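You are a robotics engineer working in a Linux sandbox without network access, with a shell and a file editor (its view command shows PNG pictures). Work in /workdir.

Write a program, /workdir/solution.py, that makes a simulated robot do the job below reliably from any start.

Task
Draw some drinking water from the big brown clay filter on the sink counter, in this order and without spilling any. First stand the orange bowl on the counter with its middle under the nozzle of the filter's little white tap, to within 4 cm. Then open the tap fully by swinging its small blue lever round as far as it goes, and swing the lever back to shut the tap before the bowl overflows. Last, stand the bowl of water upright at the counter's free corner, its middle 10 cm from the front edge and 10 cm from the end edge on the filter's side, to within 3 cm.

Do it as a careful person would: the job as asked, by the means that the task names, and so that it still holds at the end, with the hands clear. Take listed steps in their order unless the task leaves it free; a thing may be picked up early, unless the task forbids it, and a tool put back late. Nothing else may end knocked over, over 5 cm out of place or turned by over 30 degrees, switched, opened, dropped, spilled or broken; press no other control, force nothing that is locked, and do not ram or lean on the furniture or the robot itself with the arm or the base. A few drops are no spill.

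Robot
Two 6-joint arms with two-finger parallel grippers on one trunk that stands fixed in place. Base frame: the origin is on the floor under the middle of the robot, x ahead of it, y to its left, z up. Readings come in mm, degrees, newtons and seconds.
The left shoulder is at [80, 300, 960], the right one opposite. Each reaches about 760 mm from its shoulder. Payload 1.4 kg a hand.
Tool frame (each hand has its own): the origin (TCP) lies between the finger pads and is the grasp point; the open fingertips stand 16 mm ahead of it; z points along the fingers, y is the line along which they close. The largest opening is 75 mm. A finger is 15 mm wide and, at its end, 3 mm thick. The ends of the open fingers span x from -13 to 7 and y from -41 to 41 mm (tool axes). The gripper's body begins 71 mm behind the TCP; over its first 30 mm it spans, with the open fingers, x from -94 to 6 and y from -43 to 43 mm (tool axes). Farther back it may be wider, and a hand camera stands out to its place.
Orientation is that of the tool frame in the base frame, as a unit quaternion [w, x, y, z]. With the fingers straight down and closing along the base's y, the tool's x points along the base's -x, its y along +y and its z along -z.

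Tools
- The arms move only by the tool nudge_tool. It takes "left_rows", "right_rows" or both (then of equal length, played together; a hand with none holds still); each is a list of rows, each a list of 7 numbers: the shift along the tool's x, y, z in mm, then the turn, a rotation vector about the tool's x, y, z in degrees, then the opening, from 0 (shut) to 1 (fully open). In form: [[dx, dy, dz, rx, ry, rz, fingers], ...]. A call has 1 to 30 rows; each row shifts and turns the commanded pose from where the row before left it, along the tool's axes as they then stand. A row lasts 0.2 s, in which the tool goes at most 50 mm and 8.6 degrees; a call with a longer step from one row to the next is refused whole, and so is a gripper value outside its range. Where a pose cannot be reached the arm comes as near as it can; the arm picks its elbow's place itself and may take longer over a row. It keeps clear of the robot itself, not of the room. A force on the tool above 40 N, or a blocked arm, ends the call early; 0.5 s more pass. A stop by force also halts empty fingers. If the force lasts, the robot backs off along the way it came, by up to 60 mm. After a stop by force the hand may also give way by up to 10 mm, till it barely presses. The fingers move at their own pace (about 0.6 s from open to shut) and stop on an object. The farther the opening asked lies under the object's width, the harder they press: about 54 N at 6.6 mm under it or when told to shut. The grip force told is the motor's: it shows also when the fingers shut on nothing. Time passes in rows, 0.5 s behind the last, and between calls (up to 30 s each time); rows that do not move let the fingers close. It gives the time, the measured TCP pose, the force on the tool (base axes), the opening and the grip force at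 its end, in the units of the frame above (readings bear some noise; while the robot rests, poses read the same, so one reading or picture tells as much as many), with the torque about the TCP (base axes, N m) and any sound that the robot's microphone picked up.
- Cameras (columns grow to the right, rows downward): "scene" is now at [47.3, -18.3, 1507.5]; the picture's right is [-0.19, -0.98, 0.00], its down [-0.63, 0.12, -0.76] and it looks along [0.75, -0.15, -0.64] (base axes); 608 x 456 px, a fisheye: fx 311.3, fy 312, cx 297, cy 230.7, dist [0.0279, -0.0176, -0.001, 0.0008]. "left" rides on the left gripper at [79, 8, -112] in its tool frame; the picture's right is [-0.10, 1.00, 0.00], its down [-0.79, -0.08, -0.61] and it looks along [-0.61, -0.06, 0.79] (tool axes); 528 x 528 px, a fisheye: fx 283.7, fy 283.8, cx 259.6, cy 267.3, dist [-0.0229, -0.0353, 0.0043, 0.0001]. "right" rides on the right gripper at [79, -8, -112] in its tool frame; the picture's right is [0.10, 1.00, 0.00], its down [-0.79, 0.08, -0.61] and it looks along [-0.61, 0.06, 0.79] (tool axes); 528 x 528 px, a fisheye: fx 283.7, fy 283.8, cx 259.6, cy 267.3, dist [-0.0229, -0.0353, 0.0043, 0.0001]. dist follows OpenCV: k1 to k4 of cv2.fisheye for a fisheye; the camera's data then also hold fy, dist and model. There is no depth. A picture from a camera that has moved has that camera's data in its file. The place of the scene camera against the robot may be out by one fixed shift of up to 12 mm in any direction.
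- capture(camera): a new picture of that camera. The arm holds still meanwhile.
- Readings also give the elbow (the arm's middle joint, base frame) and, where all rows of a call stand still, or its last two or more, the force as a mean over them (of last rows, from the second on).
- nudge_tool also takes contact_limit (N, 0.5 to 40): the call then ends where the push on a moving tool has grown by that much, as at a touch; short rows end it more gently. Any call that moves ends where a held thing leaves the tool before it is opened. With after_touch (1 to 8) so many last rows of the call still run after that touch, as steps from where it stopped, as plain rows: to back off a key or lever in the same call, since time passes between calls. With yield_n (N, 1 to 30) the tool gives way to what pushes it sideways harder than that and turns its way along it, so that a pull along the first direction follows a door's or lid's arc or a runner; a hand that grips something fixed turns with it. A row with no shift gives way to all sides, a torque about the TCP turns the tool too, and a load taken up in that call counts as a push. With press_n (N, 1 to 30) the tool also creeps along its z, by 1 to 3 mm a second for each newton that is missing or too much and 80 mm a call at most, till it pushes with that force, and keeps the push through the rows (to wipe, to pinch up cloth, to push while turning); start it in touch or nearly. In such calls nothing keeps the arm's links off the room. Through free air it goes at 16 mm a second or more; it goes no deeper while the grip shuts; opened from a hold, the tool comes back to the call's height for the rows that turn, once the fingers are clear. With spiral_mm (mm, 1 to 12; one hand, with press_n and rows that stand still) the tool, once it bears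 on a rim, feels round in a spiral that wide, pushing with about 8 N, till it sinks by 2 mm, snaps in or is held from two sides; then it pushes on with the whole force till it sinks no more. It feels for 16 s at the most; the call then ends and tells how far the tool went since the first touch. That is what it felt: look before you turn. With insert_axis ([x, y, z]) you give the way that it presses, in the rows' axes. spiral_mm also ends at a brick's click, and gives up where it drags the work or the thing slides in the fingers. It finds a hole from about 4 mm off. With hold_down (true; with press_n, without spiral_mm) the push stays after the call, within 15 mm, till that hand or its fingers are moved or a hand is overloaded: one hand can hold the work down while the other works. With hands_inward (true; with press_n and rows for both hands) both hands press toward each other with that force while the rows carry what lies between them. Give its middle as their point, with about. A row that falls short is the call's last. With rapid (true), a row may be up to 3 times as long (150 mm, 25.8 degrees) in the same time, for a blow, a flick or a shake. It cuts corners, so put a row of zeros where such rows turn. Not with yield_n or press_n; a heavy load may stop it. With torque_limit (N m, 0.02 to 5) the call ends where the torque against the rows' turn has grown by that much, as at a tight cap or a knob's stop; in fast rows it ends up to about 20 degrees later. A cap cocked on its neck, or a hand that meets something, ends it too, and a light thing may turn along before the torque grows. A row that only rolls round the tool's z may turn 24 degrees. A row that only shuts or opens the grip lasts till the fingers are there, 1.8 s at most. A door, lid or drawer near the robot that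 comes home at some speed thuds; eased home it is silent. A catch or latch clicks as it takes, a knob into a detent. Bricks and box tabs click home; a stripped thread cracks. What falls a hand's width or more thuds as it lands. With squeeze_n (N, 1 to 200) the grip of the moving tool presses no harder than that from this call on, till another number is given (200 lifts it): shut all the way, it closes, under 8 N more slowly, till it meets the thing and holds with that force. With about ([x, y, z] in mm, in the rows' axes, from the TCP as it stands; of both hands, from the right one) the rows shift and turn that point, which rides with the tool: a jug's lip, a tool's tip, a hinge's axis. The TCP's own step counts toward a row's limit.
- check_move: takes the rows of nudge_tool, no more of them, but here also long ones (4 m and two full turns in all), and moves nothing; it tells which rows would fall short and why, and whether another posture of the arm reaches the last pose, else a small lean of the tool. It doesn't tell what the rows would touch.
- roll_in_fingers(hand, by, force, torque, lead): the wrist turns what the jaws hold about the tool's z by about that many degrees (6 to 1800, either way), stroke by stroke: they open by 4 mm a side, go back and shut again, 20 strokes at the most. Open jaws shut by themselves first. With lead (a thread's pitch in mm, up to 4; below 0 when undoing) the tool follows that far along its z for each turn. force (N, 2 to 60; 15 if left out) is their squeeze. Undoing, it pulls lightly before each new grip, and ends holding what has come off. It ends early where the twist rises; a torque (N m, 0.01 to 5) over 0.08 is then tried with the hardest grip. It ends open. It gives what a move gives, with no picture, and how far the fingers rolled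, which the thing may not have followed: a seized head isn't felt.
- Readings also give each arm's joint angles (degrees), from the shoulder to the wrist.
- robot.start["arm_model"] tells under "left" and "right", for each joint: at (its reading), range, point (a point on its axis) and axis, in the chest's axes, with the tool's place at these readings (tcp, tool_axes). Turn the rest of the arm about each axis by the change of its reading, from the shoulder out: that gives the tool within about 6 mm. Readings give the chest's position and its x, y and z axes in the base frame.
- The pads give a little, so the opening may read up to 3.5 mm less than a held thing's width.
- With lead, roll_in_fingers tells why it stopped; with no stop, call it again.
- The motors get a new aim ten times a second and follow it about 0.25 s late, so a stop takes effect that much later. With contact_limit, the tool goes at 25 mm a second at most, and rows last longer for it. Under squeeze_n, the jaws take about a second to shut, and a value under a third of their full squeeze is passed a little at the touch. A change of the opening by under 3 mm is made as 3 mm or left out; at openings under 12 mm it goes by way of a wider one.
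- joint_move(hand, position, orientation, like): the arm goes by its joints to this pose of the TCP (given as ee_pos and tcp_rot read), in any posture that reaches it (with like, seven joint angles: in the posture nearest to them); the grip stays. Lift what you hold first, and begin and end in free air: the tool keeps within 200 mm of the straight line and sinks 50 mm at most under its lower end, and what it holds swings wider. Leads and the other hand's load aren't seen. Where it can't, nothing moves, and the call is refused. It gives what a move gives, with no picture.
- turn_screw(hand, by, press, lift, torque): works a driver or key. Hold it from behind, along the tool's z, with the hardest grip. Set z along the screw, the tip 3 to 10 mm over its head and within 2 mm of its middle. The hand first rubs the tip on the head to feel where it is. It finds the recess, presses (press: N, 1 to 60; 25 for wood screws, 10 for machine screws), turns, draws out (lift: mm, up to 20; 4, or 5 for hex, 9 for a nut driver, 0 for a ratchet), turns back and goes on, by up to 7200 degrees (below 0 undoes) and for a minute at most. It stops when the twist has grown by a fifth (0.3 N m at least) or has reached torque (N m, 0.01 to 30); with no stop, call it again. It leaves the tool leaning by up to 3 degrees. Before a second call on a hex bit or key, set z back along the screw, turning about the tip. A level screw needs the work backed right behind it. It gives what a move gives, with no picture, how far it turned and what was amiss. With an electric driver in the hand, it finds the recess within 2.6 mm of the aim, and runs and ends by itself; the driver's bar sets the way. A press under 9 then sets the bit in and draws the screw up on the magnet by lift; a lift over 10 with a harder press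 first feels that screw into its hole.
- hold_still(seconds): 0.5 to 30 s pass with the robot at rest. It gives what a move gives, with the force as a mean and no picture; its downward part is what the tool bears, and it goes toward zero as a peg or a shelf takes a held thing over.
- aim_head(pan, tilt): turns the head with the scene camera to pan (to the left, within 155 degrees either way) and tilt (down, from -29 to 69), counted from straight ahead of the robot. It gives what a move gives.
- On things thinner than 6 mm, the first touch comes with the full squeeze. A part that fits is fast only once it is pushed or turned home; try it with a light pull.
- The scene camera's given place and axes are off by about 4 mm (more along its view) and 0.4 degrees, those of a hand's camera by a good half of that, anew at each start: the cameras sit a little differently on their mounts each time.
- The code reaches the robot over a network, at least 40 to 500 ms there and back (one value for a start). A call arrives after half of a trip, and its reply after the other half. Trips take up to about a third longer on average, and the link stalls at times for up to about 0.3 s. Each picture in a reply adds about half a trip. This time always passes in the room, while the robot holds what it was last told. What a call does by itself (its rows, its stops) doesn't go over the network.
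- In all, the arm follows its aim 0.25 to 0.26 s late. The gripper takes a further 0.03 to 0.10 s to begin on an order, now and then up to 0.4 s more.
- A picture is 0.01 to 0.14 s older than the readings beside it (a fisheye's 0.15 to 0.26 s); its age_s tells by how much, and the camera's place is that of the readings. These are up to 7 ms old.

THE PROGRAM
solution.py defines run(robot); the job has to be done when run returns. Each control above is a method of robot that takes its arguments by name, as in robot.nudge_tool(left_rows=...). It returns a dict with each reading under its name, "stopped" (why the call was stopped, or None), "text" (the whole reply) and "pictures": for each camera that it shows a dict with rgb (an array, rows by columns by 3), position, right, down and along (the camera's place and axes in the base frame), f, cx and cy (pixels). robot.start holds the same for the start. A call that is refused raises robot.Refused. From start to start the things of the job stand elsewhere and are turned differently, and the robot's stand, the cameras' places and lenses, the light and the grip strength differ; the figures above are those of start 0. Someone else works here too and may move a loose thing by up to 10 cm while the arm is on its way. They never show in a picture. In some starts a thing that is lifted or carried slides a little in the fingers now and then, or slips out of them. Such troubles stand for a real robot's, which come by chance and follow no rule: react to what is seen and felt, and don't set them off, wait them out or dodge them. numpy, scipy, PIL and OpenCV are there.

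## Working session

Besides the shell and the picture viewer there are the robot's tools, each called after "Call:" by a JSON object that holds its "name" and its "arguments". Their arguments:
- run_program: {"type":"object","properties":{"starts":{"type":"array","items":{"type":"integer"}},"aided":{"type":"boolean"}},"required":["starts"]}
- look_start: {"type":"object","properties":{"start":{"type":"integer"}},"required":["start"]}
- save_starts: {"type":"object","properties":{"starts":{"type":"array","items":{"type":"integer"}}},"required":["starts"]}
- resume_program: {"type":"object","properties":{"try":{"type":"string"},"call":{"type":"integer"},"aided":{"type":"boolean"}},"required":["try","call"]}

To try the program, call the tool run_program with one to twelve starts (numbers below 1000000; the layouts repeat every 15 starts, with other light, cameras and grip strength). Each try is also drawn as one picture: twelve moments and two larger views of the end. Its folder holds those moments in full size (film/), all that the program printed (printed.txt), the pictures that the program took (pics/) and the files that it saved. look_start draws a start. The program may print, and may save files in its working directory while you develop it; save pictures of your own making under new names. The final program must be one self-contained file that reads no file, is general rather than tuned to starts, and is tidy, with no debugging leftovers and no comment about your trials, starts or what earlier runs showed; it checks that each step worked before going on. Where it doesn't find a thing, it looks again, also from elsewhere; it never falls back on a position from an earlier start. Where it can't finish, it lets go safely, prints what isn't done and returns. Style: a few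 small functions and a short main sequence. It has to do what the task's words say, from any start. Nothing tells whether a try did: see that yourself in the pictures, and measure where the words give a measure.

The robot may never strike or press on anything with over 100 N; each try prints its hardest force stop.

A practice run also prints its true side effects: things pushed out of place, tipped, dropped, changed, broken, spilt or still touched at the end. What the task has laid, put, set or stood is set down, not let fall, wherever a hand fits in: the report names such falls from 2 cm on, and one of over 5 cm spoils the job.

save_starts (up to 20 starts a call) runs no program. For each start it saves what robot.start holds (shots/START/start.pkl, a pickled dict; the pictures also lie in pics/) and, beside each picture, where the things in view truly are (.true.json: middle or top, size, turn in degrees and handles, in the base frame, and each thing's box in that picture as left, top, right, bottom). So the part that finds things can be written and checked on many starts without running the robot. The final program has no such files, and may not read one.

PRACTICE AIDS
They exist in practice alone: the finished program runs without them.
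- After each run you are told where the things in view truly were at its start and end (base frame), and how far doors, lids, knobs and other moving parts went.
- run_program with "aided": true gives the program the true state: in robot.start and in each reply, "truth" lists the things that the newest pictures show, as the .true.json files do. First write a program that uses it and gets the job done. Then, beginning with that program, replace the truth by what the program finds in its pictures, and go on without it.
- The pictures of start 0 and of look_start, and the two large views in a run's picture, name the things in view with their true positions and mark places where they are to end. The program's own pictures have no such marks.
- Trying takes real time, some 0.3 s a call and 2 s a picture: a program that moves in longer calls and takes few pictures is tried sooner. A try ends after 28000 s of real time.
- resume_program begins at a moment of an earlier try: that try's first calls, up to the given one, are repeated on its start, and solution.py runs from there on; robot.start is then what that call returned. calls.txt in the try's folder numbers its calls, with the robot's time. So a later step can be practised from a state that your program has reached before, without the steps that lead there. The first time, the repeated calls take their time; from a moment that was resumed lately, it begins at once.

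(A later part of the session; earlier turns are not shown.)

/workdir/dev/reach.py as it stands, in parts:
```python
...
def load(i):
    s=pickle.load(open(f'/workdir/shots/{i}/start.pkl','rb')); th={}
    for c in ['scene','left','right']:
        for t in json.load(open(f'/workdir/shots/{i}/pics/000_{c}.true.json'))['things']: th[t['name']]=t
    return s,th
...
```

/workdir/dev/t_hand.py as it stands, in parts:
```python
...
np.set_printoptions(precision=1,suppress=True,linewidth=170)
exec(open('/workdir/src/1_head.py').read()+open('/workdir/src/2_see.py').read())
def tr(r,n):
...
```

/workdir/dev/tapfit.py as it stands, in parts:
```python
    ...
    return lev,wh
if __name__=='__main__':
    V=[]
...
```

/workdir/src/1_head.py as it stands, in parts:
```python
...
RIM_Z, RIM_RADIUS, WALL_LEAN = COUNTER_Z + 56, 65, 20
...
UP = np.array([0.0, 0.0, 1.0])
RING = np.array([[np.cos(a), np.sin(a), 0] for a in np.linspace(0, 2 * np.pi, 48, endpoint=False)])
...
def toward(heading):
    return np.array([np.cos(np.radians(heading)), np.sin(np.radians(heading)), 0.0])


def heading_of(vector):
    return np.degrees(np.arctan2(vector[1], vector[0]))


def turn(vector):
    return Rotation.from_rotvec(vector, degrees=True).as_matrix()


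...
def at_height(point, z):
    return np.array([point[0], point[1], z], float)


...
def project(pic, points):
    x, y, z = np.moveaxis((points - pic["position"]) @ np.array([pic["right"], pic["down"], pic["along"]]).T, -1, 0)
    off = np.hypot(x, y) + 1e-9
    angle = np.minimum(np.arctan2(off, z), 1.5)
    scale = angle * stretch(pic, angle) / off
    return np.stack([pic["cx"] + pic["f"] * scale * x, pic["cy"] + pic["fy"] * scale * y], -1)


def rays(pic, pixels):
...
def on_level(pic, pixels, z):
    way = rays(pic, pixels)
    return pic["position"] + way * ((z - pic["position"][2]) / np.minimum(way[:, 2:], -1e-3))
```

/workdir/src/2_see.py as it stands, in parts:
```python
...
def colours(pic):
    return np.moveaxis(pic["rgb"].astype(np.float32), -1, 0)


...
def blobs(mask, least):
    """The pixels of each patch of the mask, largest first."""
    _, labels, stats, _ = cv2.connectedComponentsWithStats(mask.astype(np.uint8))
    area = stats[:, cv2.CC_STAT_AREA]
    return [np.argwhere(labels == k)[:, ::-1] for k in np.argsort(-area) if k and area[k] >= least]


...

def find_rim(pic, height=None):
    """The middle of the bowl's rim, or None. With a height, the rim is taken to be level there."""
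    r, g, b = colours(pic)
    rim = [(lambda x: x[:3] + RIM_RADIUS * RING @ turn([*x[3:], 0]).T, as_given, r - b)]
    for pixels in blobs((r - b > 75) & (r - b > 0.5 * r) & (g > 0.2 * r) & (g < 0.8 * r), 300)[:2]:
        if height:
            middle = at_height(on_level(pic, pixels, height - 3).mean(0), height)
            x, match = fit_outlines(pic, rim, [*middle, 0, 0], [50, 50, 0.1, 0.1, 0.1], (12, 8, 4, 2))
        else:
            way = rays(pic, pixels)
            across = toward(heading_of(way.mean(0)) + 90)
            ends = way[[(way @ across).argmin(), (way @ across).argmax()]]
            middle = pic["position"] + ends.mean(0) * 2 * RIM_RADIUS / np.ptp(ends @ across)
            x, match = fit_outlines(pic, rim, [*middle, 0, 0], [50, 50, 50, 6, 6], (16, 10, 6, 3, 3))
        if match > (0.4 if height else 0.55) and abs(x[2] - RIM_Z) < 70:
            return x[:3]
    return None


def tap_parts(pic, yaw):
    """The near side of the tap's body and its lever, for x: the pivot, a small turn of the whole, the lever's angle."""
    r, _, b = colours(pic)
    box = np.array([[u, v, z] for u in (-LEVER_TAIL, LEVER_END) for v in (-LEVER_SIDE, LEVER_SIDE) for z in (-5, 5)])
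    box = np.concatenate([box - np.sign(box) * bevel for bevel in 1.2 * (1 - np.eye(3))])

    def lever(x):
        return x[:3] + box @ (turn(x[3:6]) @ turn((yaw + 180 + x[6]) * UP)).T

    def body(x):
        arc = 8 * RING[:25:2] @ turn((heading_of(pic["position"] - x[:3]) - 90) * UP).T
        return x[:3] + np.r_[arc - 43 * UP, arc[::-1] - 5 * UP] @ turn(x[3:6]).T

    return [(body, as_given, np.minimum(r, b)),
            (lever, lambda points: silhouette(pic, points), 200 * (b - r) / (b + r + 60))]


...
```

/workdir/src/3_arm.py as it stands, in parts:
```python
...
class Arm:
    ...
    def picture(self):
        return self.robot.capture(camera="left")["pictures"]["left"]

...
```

View /tmp/m.png

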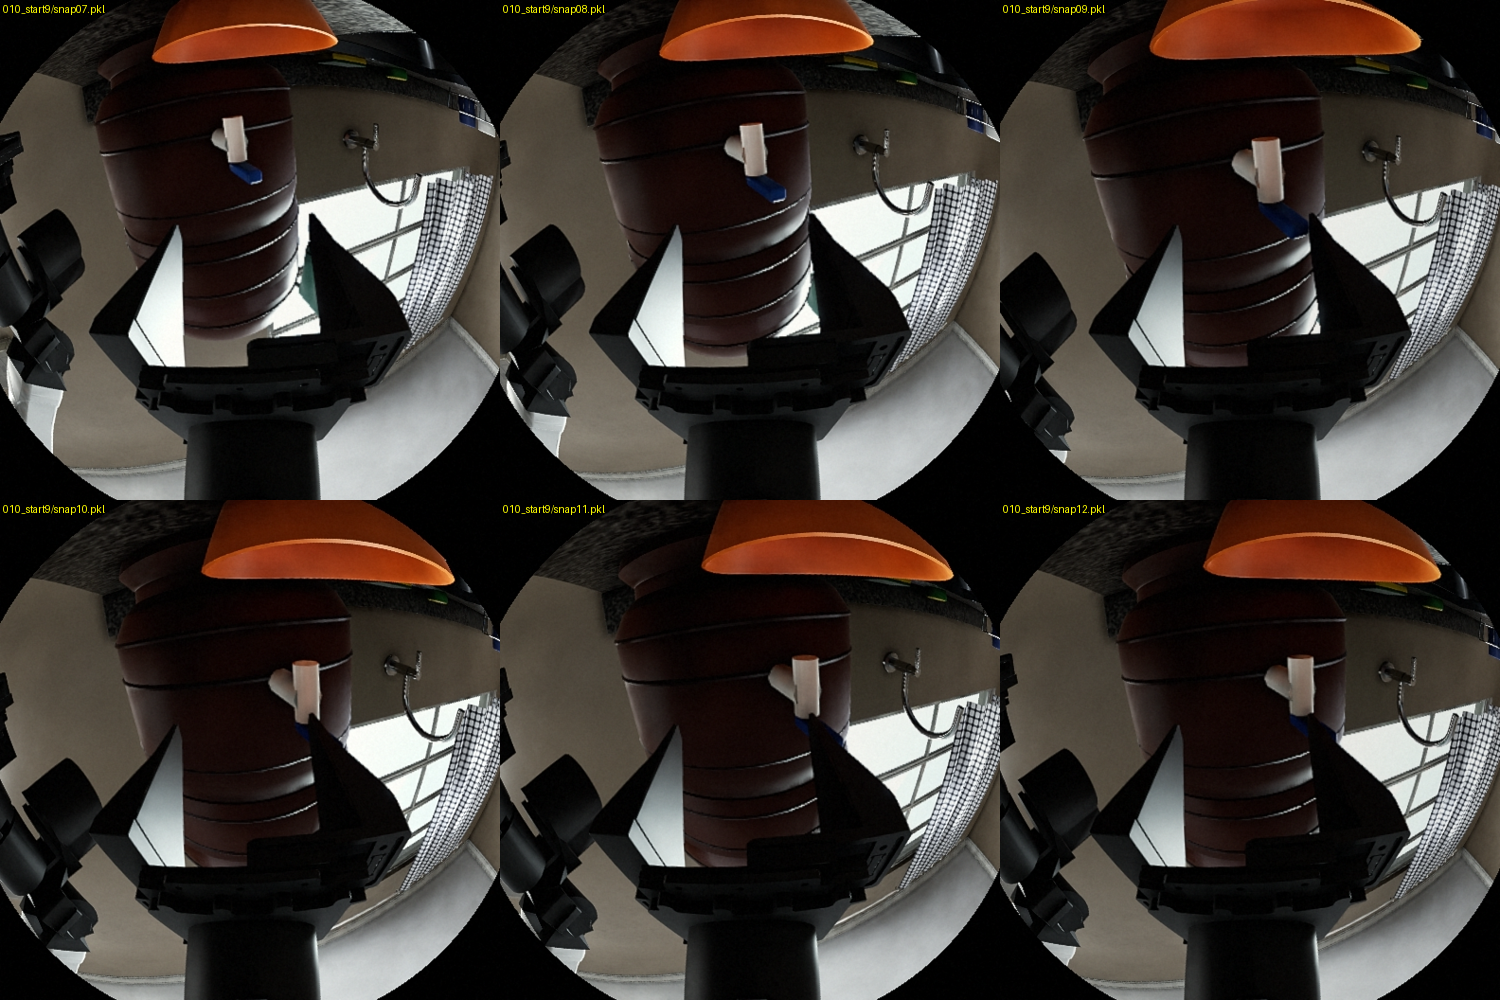

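```bash
cd /workdir; head -c 1500 runs/010_start9/calls.txt; echo; ls runs/010_start9 | head; grep -h -E "stroke" runs/010_start*/printed.txt | wc -l; for s in 0 1 3 4 6 7 8 12 13 14; do echo "--- $s"; grep -B4 -E "TAP.*true (80|-0|[1-7][0-9])" runs/010_start$s/printed.txt | grep -v "^--" | cut -c1-135 | tail -8; done
```

```text
1 1.6 s nudge_tool
2 4.1 s nudge_tool
3 5.4 s aim_head
4 5.4 s capture
5 5.6 s capture
6 8.9 s nudge_tool
7 9.0 s capture
8 10.2 s nudge_tool
9 10.9 s nudge_tool
10 11.0 s capture
11 12.4 s nudge_tool
12 13.2 s nudge_tool
13 14.5 s nudge_tool
14 15.5 s nudge_tool
15 15.5 s capture
16 16.5 s nudge_tool
17 17.5 s nudge_tool
18 19.2 s nudge_tool
19 20.0 s nudge_tool
20 21.8 s nudge_tool
21 23.5 s nudge_tool
22 25.1 s nudge_tool
23 26.2 s nudge_tool
24 27.2 s nudge_tool
25 28.1 s nudge_tool
26 29.7 s nudge_tool
27 30.7 s nudge_tool
28 31.8 s nudge_tool
29 33.2 s nudge_tool
30 33.2 s capture
31 35.5 s nudge_tool
32 35.5 s capture
33 36.6 s nudge_tool
34 36.6 s capture
35 37.7 s nudge_tool
36 37.8 s capture
37 38.6 s nudge_tool
38 39.4 s nudge_tool
39 41.8 s nudge_tool
40 43.3 s nudge_tool
41 43.4 s capture
42 44.7 s nudge_tool
43 46.3 s nudge_tool
44 48.3 s nudge_tool
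45 50.0 s nudge_tool
46 50.0 s capture
47 51.3 s nudge_tool
48 52.5 s nudge_tool
49 53.9 s nudge_tool
50 57.7 s nudge_tool
51 60.0 s nudge_tool
52 60.1 s capture
53 61.7 s nudge_tool
54 65.6 s nudge_tool
55 68.0 s nudge_tool
56 68.0 s capture
57 69.9 s nudge_tool
58 73.9 s nudge_tool
59 76.2 s nudge_tool
60 76.3 s capture
61 78.4 s nudge_tool
62 78.4 s capture

calls.txt
film
film.png
pics
printed.txt
snap01.pkl
snap02.pkl
snap03.pkl
snap04.pkl
snap05.pkl
643
--- 0
  48.4  stroke [ 565.8 -135.8 1046.8] err [11.1 19.7  1.9] rot 4.6 F [-6.6, 11.1, 0.2] open 75.2 elbow 78  
  50.0  stroke [ 583.1  -73.3 1046.8] err [ -4.9 -19.1  -6.8] rot 4.2 F [5.1, -4.1, 0.0] open 74.8 elbow 88  
  50.0 TAP [([620.5, -82.8, 1048.5, -2.2, -3.1, 0.4, 83.6], 0.52)]  true 80.0 snap 10
  58.8  stroke [ 581.   -73.1 1047.5] err [-1.7 -3.2 -1.1] rot 0.6 F [5.8, -5.7, -0.6] open 74.8 elbow 90  
  59.8  stroke [ 581.   -73.1 1047.5] err [-0.5  0.3  1.2] rot 0.1 F [5.4, -3.8, -0.8] open 74.8 elbow 90  
  63.6  stroke [ 611.2   -6.6 1047.5] err [ -8.3 -18.1   1.2] rot 3.5 F [-2.1, -2.2, -0.8] open 75.2 elbow 94  
  65.4  stroke [ 581.   -73.1 1047.5] err [13.4 18.3  4.4] rot 3.5 F [-1.8, 1.3, -1.9] open 74.8 elbow 89  
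  65.4 TAP [([620.1, -85.5, 1047.8, -2.2, -3.0, 0.4, -1.2], 0.74)]  true -0.0 snap 11
--- 1
  45.6  stroke [ 510.1  142.8 1033.4] err [ 0.  -0.8  1.2] rot 0.3 F [4.2, -1.0, 0.2] open 74.8 elbow 136  
  48.0  stroke [ 491.4   80.7 1033.4] err [ 3.3 10.2 -1.1] rot 2.2 F [-7.3, 5.2, -0.1] open 75.0 elbow 135  
  49.5  stroke [ 510.1  142.8 1033.4] err [ -0.2 -11.4   2.7] rot 1.8 F [-3.4, -0.6, -1.0] open 74.8 elbow 136  
  49.5 TAP [([549.9, 131.7, 1034.8, -0.3, -1.0, 3.0, 73.8], 0.68)]  true 80.0 snap 11
  50.6  stroke [ 510.6  142.2 1033.8] err [ 0.1 -0.2 -1.7] rot 0.5 F [6.8, -1.5, -1.3] open 74.8 elbow 136  
  54.0  stroke [ 542.1  208.1 1033.8] err [ -6.9 -19.   -0.3] rot 4.3 F [-6.9, -3.3, -0.7] open 75.0 elbow 132  
  55.7  stroke [ 510.6  142.2 1033.8] err [11.1 17.7 -0.1] rot 4.4 F [2.9, -0.3, -1.7] open 74.8 elbow 135  
  55.7 TAP [([549.7, 128.8, 1035.2, -0.3, -1.0, 3.0, 0.5], 0.75)]  true -0.0 snap 12
--- 3
  74.4  stroke [ 570.1   73.3 1036.4] err [ 6.6 19.5 -0.7] rot 4.0 F [-9.0, 7.0, -1.2] open 75.0 elbow 117  
  75.8  stroke [ 587.8  135.6 1036.4] err [ -2.8 -20.7   1.5] rot 3.7 F [-4.8, 0.6, -0.2] open 75.0 elbow 116  
  75.8 TAP [([626.4, 127.6, 1038.7, 1.8, -1.9, 0.6, 82.5], 0.58)]  true 80.0 snap 25
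  85.7  stroke [ 586.9  137.5 1037.7] err [-0.4 -0.6  3.4] rot 0.5 F [3.6, -0.9, -0.1] open 75.0 elbow 118  
  86.6  stroke [ 586.9  137.5 1037.7] err [-0.5  0.1  1.3] rot 0.2 F [-4.0, 0.6, -1.0] open 75.0 elbow 118  
  90.3  stroke [ 617.5  203.8 1037.7] err [ -6.2 -18.4  -1.5] rot 3.7 F [-7.1, -2.9, 0.0] open 75.0 elbow 113  
  91.9  stroke [ 586.9  137.5 1037.7] err [11.7 15.8 -2.9] rot 3.9 F [3.7, 0.1, 0.2] open 75.0 elbow 116  
  91.9 TAP [([627.0, 125.1, 1038.2, 1.8, -1.9, 0.6, 0.1], 0.74)]  true -0.0 snap 26
--- 4
  39.8  stroke [ 622.4   32.6 1020.9] err [ 0.5 -1.2  1.8] rot 0.5 F [2.6, -1.2, 1.5] open 75.0 elbow 100  
  42.3  stroke [ 604.6  -29.7 1020.9] err [ 6.7 14.3 -2.9] rot 2.7 F [-4.7, 5.0, 0.1] open 75.0 elbow 95  
  43.7  stroke [ 622.4   32.6 1020.9] err [ -4.  -14.2  -6.1] rot 2.6 F [0.0, -1.0, -1.0] open 75.0 elbow 99  
  43.7 TAP [([662.2, 25.2, 1022.7, 2.0, -0.2, -0.2, 82.0], 0.53)]  true 80.0 snap 10
  52.7  stroke [ 622.8   35.2 1021.7] err [ 1.7 -1.3  2. ] rot 0.5 F [-0.1, -0.7, -0.1] open 75.0 elbow 100  
  56.2  stroke [ 653.4  101.5 1021.7] err [ -6.7 -16.4   2.2] rot 3.2 F [4.8, -3.8, -1.0] open 75.0 elbow 99  
  57.9  stroke [ 622.8   35.2 1021.7] err [ 7.9 16.3  1.4] rot 2.8 F [0.4, 0.1, 0.1] open 75.0 elbow 100  
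  57.9 TAP [([661.5, 23.1, 1021.4, 2.0, -0.2, -0.2, 0.5], 0.76)]  true -0.0 snap 11
--- 6
  52.4  stroke [ 651.8    6.  1014.8] err [ 6.6 17.6  0.8] rot 3.5 F [-5.7, 6.0, 0.7] open 75.0 elbow 88  
  54.1  stroke [ 669.6   68.2 1014.8] err [ -3.5 -18.3   2.5] rot 3.3 F [-7.2, 1.9, 0.5] open 74.8 elbow 89  
  54.1 TAP [([704.3, 61.0, 1014.9, 1.1, 0.5, 1.7, 77.4], 0.68)]  true 80.0 snap 10
  65.4  stroke [ 664.9   71.1 1013.9] err [0.7 2.5 2.5] rot 0.6 F [-4.6, 1.3, 1.9] open 74.8 elbow 92  
  66.6  stroke [ 664.9   71.1 1013.9] err [-1.1 -1.8  2.6] rot 0.3 F [-1.1, 0.6, 1.9] open 74.8 elbow 92  
  70.5  stroke [ 695.6  137.3 1013.9] err [ -6.2 -19.4  -1.4] rot 3.7 F [-7.1, -2.4, -1.3] open 75.0 elbow 88  
  72.5  stroke [ 664.9   71.1 1013.9] err [10.7 17.2 -4.5] rot 3.6 F [1.2, 0.2, -0.1] open 74.8 elbow 91  
  72.5 TAP [([708.6, 56.1, 1016.7, 1.1, 0.6, 1.7, -1.0], 0.73)]  true -0.0 snap 11
--- 7
  56.9  stroke [ 579.6   75.8 1009.2] err [ 1.6 13.4  1.2] rot 2.1 F [-5.3, 4.1, 0.3] open 75.0 elbow 118  
  58.3  stroke [ 597.2  138.2 1009.2] err [ -1.8 -12.5   3.3] rot 2.1 F [-0.9, -1.0, 0.2] open 75.0 elbow 117  
  58.3 TAP [([638.2, 131.2, 1013.5, 2.3, -0.1, -0.2, 81.3], 0.54)]  true 80.0 snap 19
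  67.2  stroke [ 598.7  141.  1012.5] err [ 0.6  0.4 -3.8] rot 0.3 F [6.9, -1.5, -3.2] open 75.0 elbow 118  
  68.0  stroke [ 598.7  141.  1012.5] err [-0.6  0.3  0.1] rot 0.4 F [2.4, -0.4, -1.9] open 75.0 elbow 118  
  71.5  stroke [ 629.1  207.4 1012.5] err [ -6.2 -21.2   2.2] rot 4.4 F [-7.2, -3.1, 0.0] open 75.0 elbow 112  
  73.1  stroke [ 598.7  141.  1012.5] err [11.6 20.7 -3.2] rot 4.1 F [6.1, -0.2, -2.5] open 75.0 elbow 116  
  73.1 TAP [([636.2, 128.2, 1013.0, 2.3, -0.0, -0.2, -0.7], 0.75)]  true -0.0 snap 20
--- 8
  36.6  stroke [ 529.3   72.2 1007.4] err [ 0.7 -0.5  1.4] rot 0.1 F [3.1, -1.9, -0.2] open 74.5 elbow 129  
  39.0  stroke [ 511.9    9.8 1007.4] err [ 1.8 10.6 -2.1] rot 1.9 F [-3.5, 5.3, 0.1] open 74.5 elbow 126  
  40.3  stroke [ 529.3   72.2 1007.4] err [  0.7 -10.6   2.7] rot 2.2 F [2.9, -3.0, -1.4] open 74.5 elbow 128  
  40.3 TAP [([570.0, 62.4, 1009.4, -2.9, 4.4, -0.7, 73.5], 0.66)]  true 80.0 snap 11
  41.2  stroke [ 530.5   72.2 1008.4] err [-0.8  0.3 -1.4] rot 0.3 F [0.5, 0.4, 0.9] open 74.5 elbow 129  
  44.8  stroke [ 560.9  138.6 1008.4] err [ -9.5 -23.2  -1.4] rot 5.2 F [2.7, -6.0, -0.8] open 75.0 elbow 127  
  46.6  stroke [ 530.5   72.2 1008.4] err [11.5 24.2  2.2] rot 5.3 F [-3.1, 1.4, -0.7] open 74.5 elbow 128  
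  46.6 TAP [([567.6, 60.3, 1011.7, -2.9, 4.4, -0.7, -0.5], 0.72)]  true -0.0 snap 12
--- 12
  55.9  stroke [ 588.  -139.2 1042. ] err [ 0.7  0.  -0. ] rot 0.3 F [4.4, -5.1, 0.9] open 75.1 elbow 71  
  58.7  stroke [ 570.6 -201.6 1042. ] err [ 8.6 16.2  3.8] rot 3.7 F [-10.9, 13.9, -0.9] open 75.1 elbow 54  
  60.5  stroke [ 588.  -139.2 1042. ] err [ -2.8 -17.2  -8. ] rot 3.6 F [6.3, -6.8, -0.3] open 75.1 elbow 69  
  60.5 TAP [([625.6, -148.5, 1042.8, -4.0, -0.5, -0.6, 75.1], 0.69)]  true 80.0 snap 10
  69.2  stroke [ 586.1 -138.7 1041.8] err [-1.8 -0.7 -2.2] rot 0.4 F [7.9, -8.4, -0.5] open 75.1 elbow 73  
  73.1  stroke [ 616.4  -72.3 1041.8] err [-10.7 -20.3   0.5] rot 3.8 F [4.4, -7.2, -2.2] open 75.1 elbow 80  
  75.1  stroke [ 586.1 -138.7 1041.8] err [15.8 20.7  5.6] rot 3.6 F [-5.4, 6.5, -0.9] open 75.1 elbow 72  
  75.1 TAP [([624.2, -151.4, 1043.8, -4.0, -0.5, -0.6, -1.0], 0.76)]  true -0.0 snap 11
--- 13
  34.2  stroke [ 517.7    2.  1025.1] err [-0.   0.4  0.4] rot 0.4 F [-1.8, 0.2, 1.8] open 75.1 elbow 120  
  36.6  stroke [ 499.4  -60.1 1025.1] err [ 7.9 14.5  1.5] rot 3.0 F [-2.4, 5.5, 0.0] open 75.1 elbow 114  
  38.0  stroke [ 517.7    2.  1025.1] err [ -2.7 -14.7  -3. ] rot 2.8 F [4.2, -3.9, -1.5] open 75.1 elbow 119  
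  38.0 TAP [([557.5, -7.6, 1027.5, -1.5, 1.0, 0.4, 81.3], 0.63)]  true 80.0 snap 10
  46.9  stroke [ 518.1    2.7 1026.5] err [-0.3 -1.4 -1. ] rot 0.6 F [3.1, -2.8, -1.4] open 75.1 elbow 120  
  50.3  stroke [ 549.3   68.7 1026.5] err [-11.  -21.6   1.4] rot 4.8 F [2.4, -6.1, -0.7] open 75.1 elbow 122  
  51.8  stroke [ 518.1    2.7 1026.5] err [15.7 22.6  1.9] rot 5.0 F [-4.0, 3.1, 1.1] open 75.1 elbow 120  
  51.8 TAP [([554.9, -10.9, 1028.3, -1.4, 1.0, 0.4, 0.0], 0.78)]  true -0.0 snap 11
--- 14
  44.4  stroke [ 596.5   36.1 1045.2] err [ 6.2 18.4  1.1] rot 4.0 F [-9.3, 8.4, 0.2] open 75.0 elbow 105  
  46.0  stroke [ 613.8   98.5 1045.2] err [ -2.3 -20.5  -0.5] rot 4.0 F [-6.7, 2.0, -0.8] open 75.0 elbow 106  
  46.0 TAP [([654.0, 91.7, 1045.4, -1.4, -2.6, -0.8, 83.1], 0.57)]  true 80.0 snap 10
  54.9  stroke [ 614.5  101.3 1044.4] err [-0.6 -0.8 -4.4] rot 0.3 F [5.5, -1.6, -1.2] open 75.0 elbow 108  
  55.9  stroke [ 614.5  101.3 1044.4] err [-0.1  0.1 -0.3] rot 0.4 F [-1.8, 0.7, -3.1] open 75.0 elbow 107  
  59.6  stroke [ 644.6  167.8 1044.4] err [ -5.8 -18.7   3.5] rot 3.8 F [-4.0, -2.1, -1.7] open 75.0 elbow 103  
  61.5  stroke [ 614.5  101.3 1044.4] err [11.7 17.6 -2.6] rot 3.8 F [2.5, -0.8, 0.6] open 75.0 elbow 106  
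  61.5 TAP [([653.4, 89.2, 1047.4, -1.4, -2.6, -0.8, -0.0], 0.78)]  true -0.0 snap 11
```

```bash
cd /workdir; grep -h -c "" /dev/null; grep -E "RIM hand.*NONE" runs/010_start*/printed.txt | cut -c1-200; cat > dev/t_rim.py <<'E'
import sys,glob,time,pickle
import numpy as np
from PIL import Image
np.set_printoptions(precision=1,suppress=True,linewidth=170)
exec(open('/workdir/src/1_head.py').read()+open('/workdir/src/2_see.py').read())
M=[]; _f=fit_outlines
def fit_outlines(*a):
    o=_f(*a); M.append(o); return o
ims=[]
for f in sys.argv[1:]:
    s=pickle.load(open(f,'rb')); r=s['reply']; p=r['pictures'][s['cam']]; M.clear()
    o=find_rim(p); x,m=max(M,key=lambda a:a[1]); print(f,o,x,round(m,2))
    P=project(p,x[:3]+65*RING@turn([*x[3:],0]).T); c=(P.min(0)+P.max(0))/2
    im=cv2.resize(p['rgb'],None,fx=2,fy=2,interpolation=cv2.INTER_CUBIC).copy()
    for q in P: cv2.circle(im,tuple(((q+.5)*2-.5).round().astype(int).tolist()),1,(0,255,0),-1)
    im=cv2.getRectSubPix(im,(560,340),(float(2*c[0]),float(2*c[1]-40))); cv2.putText(im,f[5:]+' %.2f'%m,(2,12),0,.45,(255,255,0)); ims.append(im)
while len(ims)%3: ims.append(ims[0]*0)
Image.fromarray(np.vstack([np.hstack(ims[i:i+3]) for i in range(0,len(ims),3)])).save('/tmp/m.png')
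E
python3 dev/t_rim.py runs/010_start11/snap{03,04,24,25}.pkl runs/010_start13/snap{04,25,26}.pkl runs/010_start7/snap{04,36}.pkl runs/010_start3/snap{04,30}.pkl runs/010_start6/snap26.pkl
```

```text
0
runs/010_start11/printed.txt:  12.4 RIM hand [([573.6, 177.3, 905.2, 3.3, -3.2], 0.3)] NONE true ([564.0, 171.0, 898.0], 0) snap 4
runs/010_start11/printed.txt:  20.6 RIM hand [([574.8, 176.7, 905.4, 2.7, -3.3], 0.28)] NONE true ([564.0, 171.0, 898.0], 0) snap 7
runs/010_start11/printed.txt:  28.6 RIM hand [([563.4, 178.1, 909.9, 1.7, -1.2], 0.4)] NONE true ([564.0, 171.0, 898.0], 0) snap 10
runs/010_start11/printed.txt:  38.1 RIM hand [([571.4, 177.9, 908.1, 3.1, -2.4], 0.35)] NONE true ([564.0, 171.0, 898.0], 0) snap 14
runs/010_start11/printed.txt:  47.6 RIM hand [([573.5, 176.1, 907.2, 2.9, -2.9], 0.28)] NONE true ([564.0, 171.0, 898.0], 0) snap 18
runs/010_start11/printed.txt:  57.1 RIM hand [([569.4, 177.1, 909.3, 2.4, -1.4], 0.33)] NONE true ([564.0, 171.0, 898.0], 0) snap 22
runs/010_start13/printed.txt:  57.3 RIM hand [([545.1, 12.9, 927.2, -3.0, -1.4], 0.5)] NONE true ([545.0, 12.0, 898.0], 0) snap 14
runs/010_start13/printed.txt:  63.6 RIM hand [([545.1, 12.4, 926.4, -2.9, -1.2], 0.52)] NONE true ([545.0, 12.0, 898.0], 0) snap 17
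runs/010_start13/printed.txt:  69.9 RIM hand [([545.6, 13.4, 927.1, -3.1, -1.3], 0.5)] NONE true ([545.0, 12.0, 898.0], 0) snap 20
runs/010_start13/printed.txt:  76.2 RIM hand [([544.6, 13.6, 927.1, -3.0, -1.1], 0.5)] NONE true ([545.0, 12.0, 898.0], 0) snap 23
runs/010_start13/printed.txt:  82.5 RIM hand [([544.3, 13.7, 927.3, -3.3, -1.4], 0.52)] NONE true ([545.0, 12.0, 898.0], 0) snap 26
runs/010_start13/printed.txt:  88.8 RIM hand [([545.0, 12.8, 926.9, -3.0, -1.3], 0.48)] NONE true ([545.0, 12.0, 898.0], 0) snap 29
runs/010_start13/printed.txt:  95.1 RIM hand [([545.4, 12.5, 927.2, -2.9, -1.0], 0.52)] NONE true ([545.0, 12.0, 898.0], 0) snap 32
runs/010_start3/printed.txt:   9.8 RIM hand [([575.5, 290.9, 922.3, 0.5, -7.3], 0.37)] NONE true ([571.0, 291.0, 898.0], 0) snap 4
runs/010_start3/printed.txt:  16.9 RIM hand [([571.5, 291.7, 926.0, 1.9, -4.4], 0.5)] NONE true ([571.0, 291.0, 898.0], 0) snap 7
runs/010_start3/printed.txt:  23.9 RIM hand [([572.4, 290.3, 924.9, 1.5, -5.4], 0.43)] NONE true ([571.0, 291.0, 898.0], 0) snap 10
runs/010_start3/printed.txt:  31.2 RIM hand [([570.7, 291.5, 925.9, 2.5, -4.1], 0.48)] NONE true ([571.0, 291.0, 898.0], 0) snap 13
runs/010_start3/printed.txt:  38.2 RIM hand [([578.0, 289.3, 922.1, 0.6, -6.8], 0.37)] NONE true ([571.0, 291.0, 898.0], 0) snap 16
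runs/010_start4/printed.txt:  69.0 RIM hand [([640.6, 49.6, 924.6, -0.5, -1.7], 0.48)] NONE true ([647.0, 45.0, 898.0], 0) snap 15
runs/010_start4/printed.txt:  76.4 RIM hand [([641.7, 47.9, 923.9, -0.0, -1.6], 0.48)] NONE true ([647.0, 45.0, 898.0], 0) snap 18
runs/010_start6/printed.txt:  83.3 RIM hand [([677.8, 83.5, 917.5, -0.0, 0.2], 0.5)] NONE true ([676.0, 80.0, 898.0], 0) snap 14
runs/010_start6/printed.txt:  93.5 RIM hand [([677.7, 83.1, 916.8, -0.1, -0.3], 0.45)] NONE true ([676.0, 80.0, 898.0], 0) snap 17
runs/010_start6/printed.txt: 103.5 RIM hand [([677.5, 83.6, 916.9, -0.2, -0.2], 0.45)] NONE true ([676.0, 80.0, 898.0], 0) snap 20
runs/010_start6/printed.txt: 114.7 RIM hand [([678.2, 83.2, 916.8, -0.2, -0.1], 0.47)] NONE true ([676.0, 80.0, 898.0], 0) snap 23
runs/010_start7/printed.txt:   9.6 RIM hand [([566.4, 270.7, 914.8, 0.3, -1.8], 0.45)] NONE true ([567.0, 273.0, 898.0], 0) snap 4
runs/010_start7/printed.txt:  16.7 RIM hand [([564.6, 274.4, 917.2, 0.2, -0.6], 0.48)] NONE true ([567.0, 273.0, 898.0], 0) snap 7
runs/010_start7/printed.txt:  22.9 RIM hand [([566.0, 271.1, 913.2, -0.2, -2.2], 0.37)] NONE true ([567.0, 273.0, 898.0], 0) snap 10
runs/010_start7/printed.txt:  82.0 RIM hand [([607.0, 146.7, 914.1, 0.5, -0.2], 0.5)] NONE true ([611.0, 145.0, 898.0], 0) snap 24
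runs/010_start7/printed.txt:  89.1 RIM hand [([607.5, 146.4, 914.4, 0.6, 0.3], 0.5)] NONE true ([611.0, 145.0, 898.0], 0) snap 27
runs/010_start7/printed.txt:  96.9 RIM hand [([608.9, 146.5, 916.1, 0.8, 0.2], 0.48)] NONE true ([611.0, 145.0, 898.0], 0) snap 30
runs/010_start7/printed.txt: 103.9 RIM hand [([606.5, 146.3, 913.6, 0.6, 0.4], 0.52)] NONE true ([611.0, 145.0, 898.0], 0) snap 33
runs/010_start11/snap03.pkl [569.4 173.1 910.5] [569.4 173.1 910.5   0.5   4. ] 0.8
runs/010_start11/snap04.pkl None [573.6 177.3 905.2   3.3  -3.2] 0.3
runs/010_start11/snap24.pkl [574.8 179.8 908.3] [574.8 179.8 908.3  -1.4   3.5] 0.62
runs/010_start11/snap25.pkl [580.4 180.  911.7] [580.4 180.  911.7   0.3   3. ] 0.68
runs/010_start13/snap04.pkl [477.2 113.2 925.9] [477.2 113.2 925.9  -0.8  -0.6] 0.7
runs/010_start13/snap25.pkl [546.4  11.2 927.6] [546.4  11.2 927.6  -2.5  -0.5] 0.85
runs/010_start13/snap26.pkl None [544.3  13.7 927.3  -3.3  -1.4] 0.52
runs/010_start7/snap04.pkl None [566.4 270.7 914.8   0.3  -1.8] 0.45
runs/010_start7/snap36.pkl [614.  140.4 913.4] [614.  140.4 913.4   1.2   0.8] 0.8
runs/010_start3/snap04.pkl None [575.5 290.9 922.3   0.5  -7.3] 0.37
runs/010_start3/snap30.pkl [608.4 147.1 930.5] [608.4 147.1 930.5   0.7  -3. ] 0.63
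runs/010_start6/snap26.pkl [684.3  77.3 917.3] [684.3  77.3 917.3   0.8   0.8] 0.75
```

View /tmp/m.png

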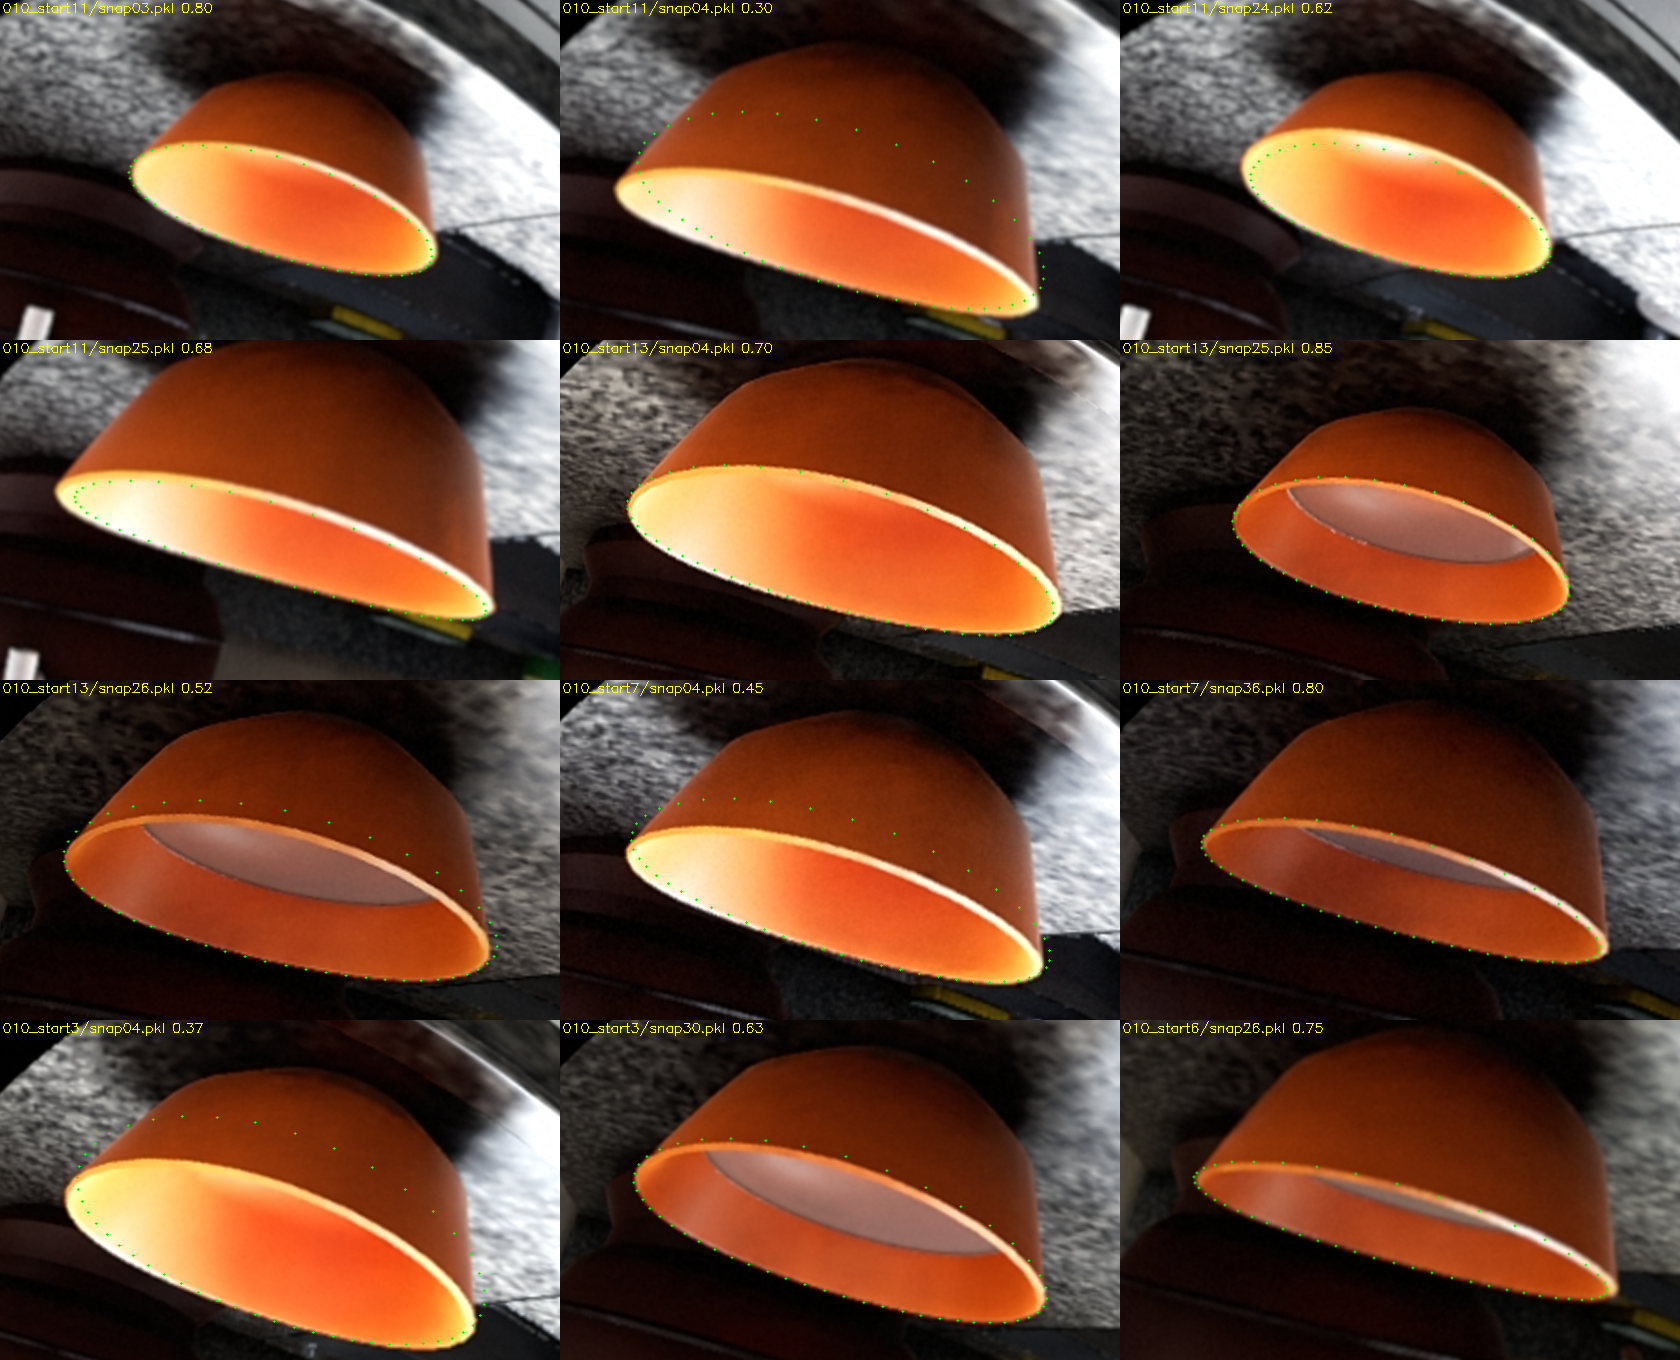

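```bash
cd /workdir; cat > dev/t_rim2.py <<'E'
import sys,glob,time,pickle,re
import numpy as np
from multiprocessing import Pool
np.set_printoptions(precision=2,suppress=True,linewidth=170)
src=open('/workdir/src/1_head.py').read()+open('/workdir/src/2_see.py').read()
def items(kind):
    out=[]
    for d in sorted(glob.glob('runs/009*')+glob.glob('runs/01*')):
        for l in open(d+'/printed.txt'):
            if 'RIM '+kind in l: out.append(d+'/snap%02d.pkl'%int(l.split()[-1]))
    return out
def one(a):
    expr,kind=a
    G={}; exec(src.replace("as_given, r - b)]","as_given, %s)]"%expr),G); M=[]; f0=G['fit_outlines']
    def f1(*a):
        o=f0(*a); M.append(o); return o
    G['fit_outlines']=f1; R=[]
    for f in items(kind):
        s=pickle.load(open(f,'rb')); r=s['reply']; p=r['pictures'][s['cam']]; M.clear()
        G['find_rim'](p,926 if kind=='head' else None); b=[t for t in r['truth'] if t['name']=='bowl']
        if M and b: x,m=M[0]; R.append((f,m,x[:3]-b[0]['centre']-[0,0,28],x[3:],b[0]['tilt']))
    m=np.array([r[1] for r in R]); dev=[]
    for d in set(r[0].split('/')[1] for r in R):
        e=np.array([r[2] for r in R if r[0].split('/')[1]==d and r[4]==0]); dev+=list(np.linalg.norm((e-np.median(e,0))[:,:2],axis=1))
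    return f"{kind} {expr:28s} n {len(m)} match pct(0,2,10,50) {np.percentile(m,[0,2,10,50])} scatter(50,90,100) {np.percentile(dev,[50,90,100])} worst {[R[i][0][5:] for i in np.argsort(m)[:3]]}"
if __name__=='__main__':
    E=['r - b','r','r - 0.15 * b','r - 0.3 * b','r - 0.6 * b','np.minimum(r, 3 * (r - b) + 150)']
    for o in Pool(6).map(one,[(e,k) for k in('hand','head') for e in E]): print(o)
E
nproc; time python3 dev/t_rim2.py
```

```text
2
hand r - b                        n 109 match pct(0,2,10,50) [0.28 0.29 0.37 0.8 ] scatter(50,90,100) [ 2.58  5.76 20.03] worst ['010_start11/snap07.pkl', '010_start11/snap13.pkl', '010_start11/snap18.pkl']
hand r                            n 109 match pct(0,2,10,50) [0.25 0.33 0.45 0.98] scatter(50,90,100) [ 2.37  8.13 19.23] worst ['010_start11/snap14.pkl', '010_start11/snap18.pkl', '010_start3/snap04.pkl']
hand r - 0.15 * b                 n 109 match pct(0,2,10,50) [0.22 0.39 0.46 0.98] scatter(50,90,100) [ 2.31  6.41 16.39] worst ['010_start11/snap14.pkl', '010_start7/snap04.pkl', '010_start3/snap04.pkl']
hand r - 0.3 * b                  n 109 match pct(0,2,10,50) [0.25 0.32 0.48 0.98] scatter(50,90,100) [ 1.95  4.73 14.61] worst ['010_start11/snap14.pkl', '010_start3/snap04.pkl', '010_start11/snap18.pkl']
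hand r - 0.6 * b                  n 109 match pct(0,2,10,50) [0.28 0.32 0.47 0.97] scatter(50,90,100) [2.52 5.91 9.68] worst ['010_start3/snap04.pkl', '010_start11/snap18.pkl', '010_start3/snap07.pkl']
hand np.minimum(r, 3 * (r - b) + 150) n 109 match pct(0,2,10,50) [0.25 0.3  0.45 0.98] scatter(50,90,100) [ 1.98  6.22 18.38] worst ['010_start11/snap18.pkl', '010_start11/snap14.pkl', '010_start3/snap10.pkl']
head r - b                        n 99 match pct(0,2,10,50) [0.18 0.33 0.52 0.77] scatter(50,90,100) [1.03 3.68 9.98] worst ['010_start4/snap12.pkl', '010_start3/snap27.pkl', '010_start14/snap12.pkl']
head r                            n 99 match pct(0,2,10,50) [0.27 0.38 0.47 0.63] scatter(50,90,100) [ 0.82  3.58 62.55] worst ['009_start2/snap16.pkl', '010_start3/snap32.pkl', '010_start7/snap38.pkl']
head r - 0.15 * b                 n 99 match pct(0,2,10,50) [0.13 0.45 0.51 0.65] scatter(50,90,100) [ 0.83  3.21 24.04] worst ['009_start2/snap16.pkl', '010_start7/snap38.pkl', '010_start13/snap12.pkl']
head r - 0.3 * b                  n 99 match pct(0,2,10,50) [0.45 0.5  0.55 0.72] scatter(50,90,100) [0.83 3.08 6.68] worst ['010_start4/snap22.pkl', '009_start2/snap19.pkl', '010_start13/snap12.pkl']
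head r - 0.6 * b                  n 99 match pct(0,2,10,50) [0.5  0.52 0.6  0.8 ] scatter(50,90,100) [0.64 3.76 6.42] worst ['010_start13/snap12.pkl', '010_start4/snap12.pkl', '010_start4/snap22.pkl']
head np.minimum(r, 3 * (r - b) + 150) n 99 match pct(0,2,10,50) [0.32 0.33 0.41 0.58] scatter(50,90,100) [1.11 3.33 7.01] worst ['009_start2/snap02.pkl', '010_start13/snap02.pkl', '010_start4/snap02.pkl']
real	0m22.799s
user	0m42.719s
sys	0m2.177s
```

```bash
cd /workdir; python3 - <<'E'
s=open('src/2_see.py').read()
a=s.index("def find_rim"); b=s.index("def tap_parts")
s=s[:a]+'''def rough_rim(pic, pixels):
    """The rim's middle from the width of the bowl's patch and from its top, which is the rim's far side."""
    way = rays(pic, pixels)
    ahead = toward(heading_of(way.mean(0)))
    way = way / (way @ ahead)[:, None]
    aside = way @ np.cross(UP, ahead)
    half = np.ptp(np.arctan(aside)) / 2
    distance, ahead = RIM_RADIUS / np.sin(half), toward(heading_of(ahead) + np.degrees(np.arctan(aside.min()) + half))
    top = way[np.abs(aside) < 0.3 * half, 2].max(initial=-3)
    return pic["position"] + distance * ahead + (distance + RIM_RADIUS) * top * UP


def find_rim(pic, height=None):
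    """The middle of the bowl's rim, or None. With a height, the rim is taken to be level there."""
    r, g, b = colours(pic)
    rim = [(lambda x: x[:3] + RIM_RADIUS * RING @ turn([*x[3:], 0]).T, as_given, r - (0.6 if height else 0.25) * b)]
    for pixels in blobs((r - b > 60) & (r > 1.4 * b) & (r > g) & (g > 0.2 * r), 300)[:2]:
        if height:
            middle = at_height(on_level(pic, pixels, height - 3).mean(0), height)
            x, match = fit_outlines(pic, rim, [*middle, 0, 0], [50, 50, 0.1, 0.1, 0.1], (12, 8, 4, 2))
        else:
            x, match = fit_outlines(pic, rim, [*rough_rim(pic, pixels), 0, 0], [50, 50, 50, 6, 6], (28, 16, 8, 4, 3))
        if match > (0.4 if height else 0.55) and abs(x[2] - RIM_Z) < 70:
            return x[:3]
    return None


'''+s[b:]
open('src/2_see.py','w').write(s)
t=open('dev/t_rim2.py').read()
t=t.replace('''src.replace("as_given, r - b)]","as_given, %s)]"%expr)''','''src.replace("as_given, r - (0.6 if height else 0.25) * b)]","as_given, %s)]"%expr)''').replace("E=['r - b','r','r - 0.15 * b','r - 0.3 * b','r - 0.6 * b','np.minimum(r, 3 * (r - b) + 150)']","E=sys.argv[1:]").replace("Pool(6)","Pool(2)")
open('dev/t_rim2.py','w').write(t)
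E
python3 dev/t_rim2.py 'r' 'r - 0.25 * b' 'r - 0.45 * b' 'r - 0.6 * b'
```

```text
hand r                            n 109 match pct(0,2,10,50) [0.97 0.97 0.98 1.  ] scatter(50,90,100) [1.9  3.44 6.04] worst ['010_start6/snap13.pkl', '010_start7/snap29.pkl', '010_start3/snap19.pkl']
hand r - 0.25 * b                 n 109 match pct(0,2,10,50) [0.97 0.97 0.98 1.  ] scatter(50,90,100) [1.88 3.45 6.09] worst ['010_start11/snap25.pkl', '010_start11/snap10.pkl', '010_start13/snap14.pkl']
hand r - 0.45 * b                 n 109 match pct(0,2,10,50) [0.77 0.87 0.97 0.98] scatter(50,90,100) [1.97 3.51 6.18] worst ['010_start11/snap13.pkl', '010_start11/snap17.pkl', '010_start3/snap09.pkl']
hand r - 0.6 * b                  n 109 match pct(0,2,10,50) [0.67 0.73 0.81 0.98] scatter(50,90,100) [1.93 3.92 5.93] worst ['010_start11/snap21.pkl', '010_start11/snap14.pkl', '010_start11/snap07.pkl']
head r                            n 101 match pct(0,2,10,50) [0.3  0.37 0.43 0.63] scatter(50,90,100) [   0.76    3.84 1372.27] worst ['010_start12/snap12.pkl', '010_start3/snap32.pkl', '010_start7/snap38.pkl']
head r - 0.25 * b                 n 101 match pct(0,2,10,50) [0.28 0.4  0.53 0.68] scatter(50,90,100) [   0.74    3.38 1353.92] worst ['010_start7/snap37.pkl', '010_start4/snap22.pkl', '010_start12/snap12.pkl']
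head r - 0.45 * b                 n 101 match pct(0,2,10,50) [0.32 0.52 0.55 0.73] scatter(50,90,100) [   0.54    3.39 1419.42] worst ['010_start12/snap12.pkl', '010_start13/snap12.pkl', '010_start11/snap05.pkl']
head r - 0.6 * b                  n 101 match pct(0,2,10,50) [0.32 0.48 0.57 0.82] scatter(50,90,100) [   0.61    3.87 1430.97] worst ['010_start4/snap22.pkl', '010_start4/snap12.pkl', '009_start2/snap19.pkl']
```

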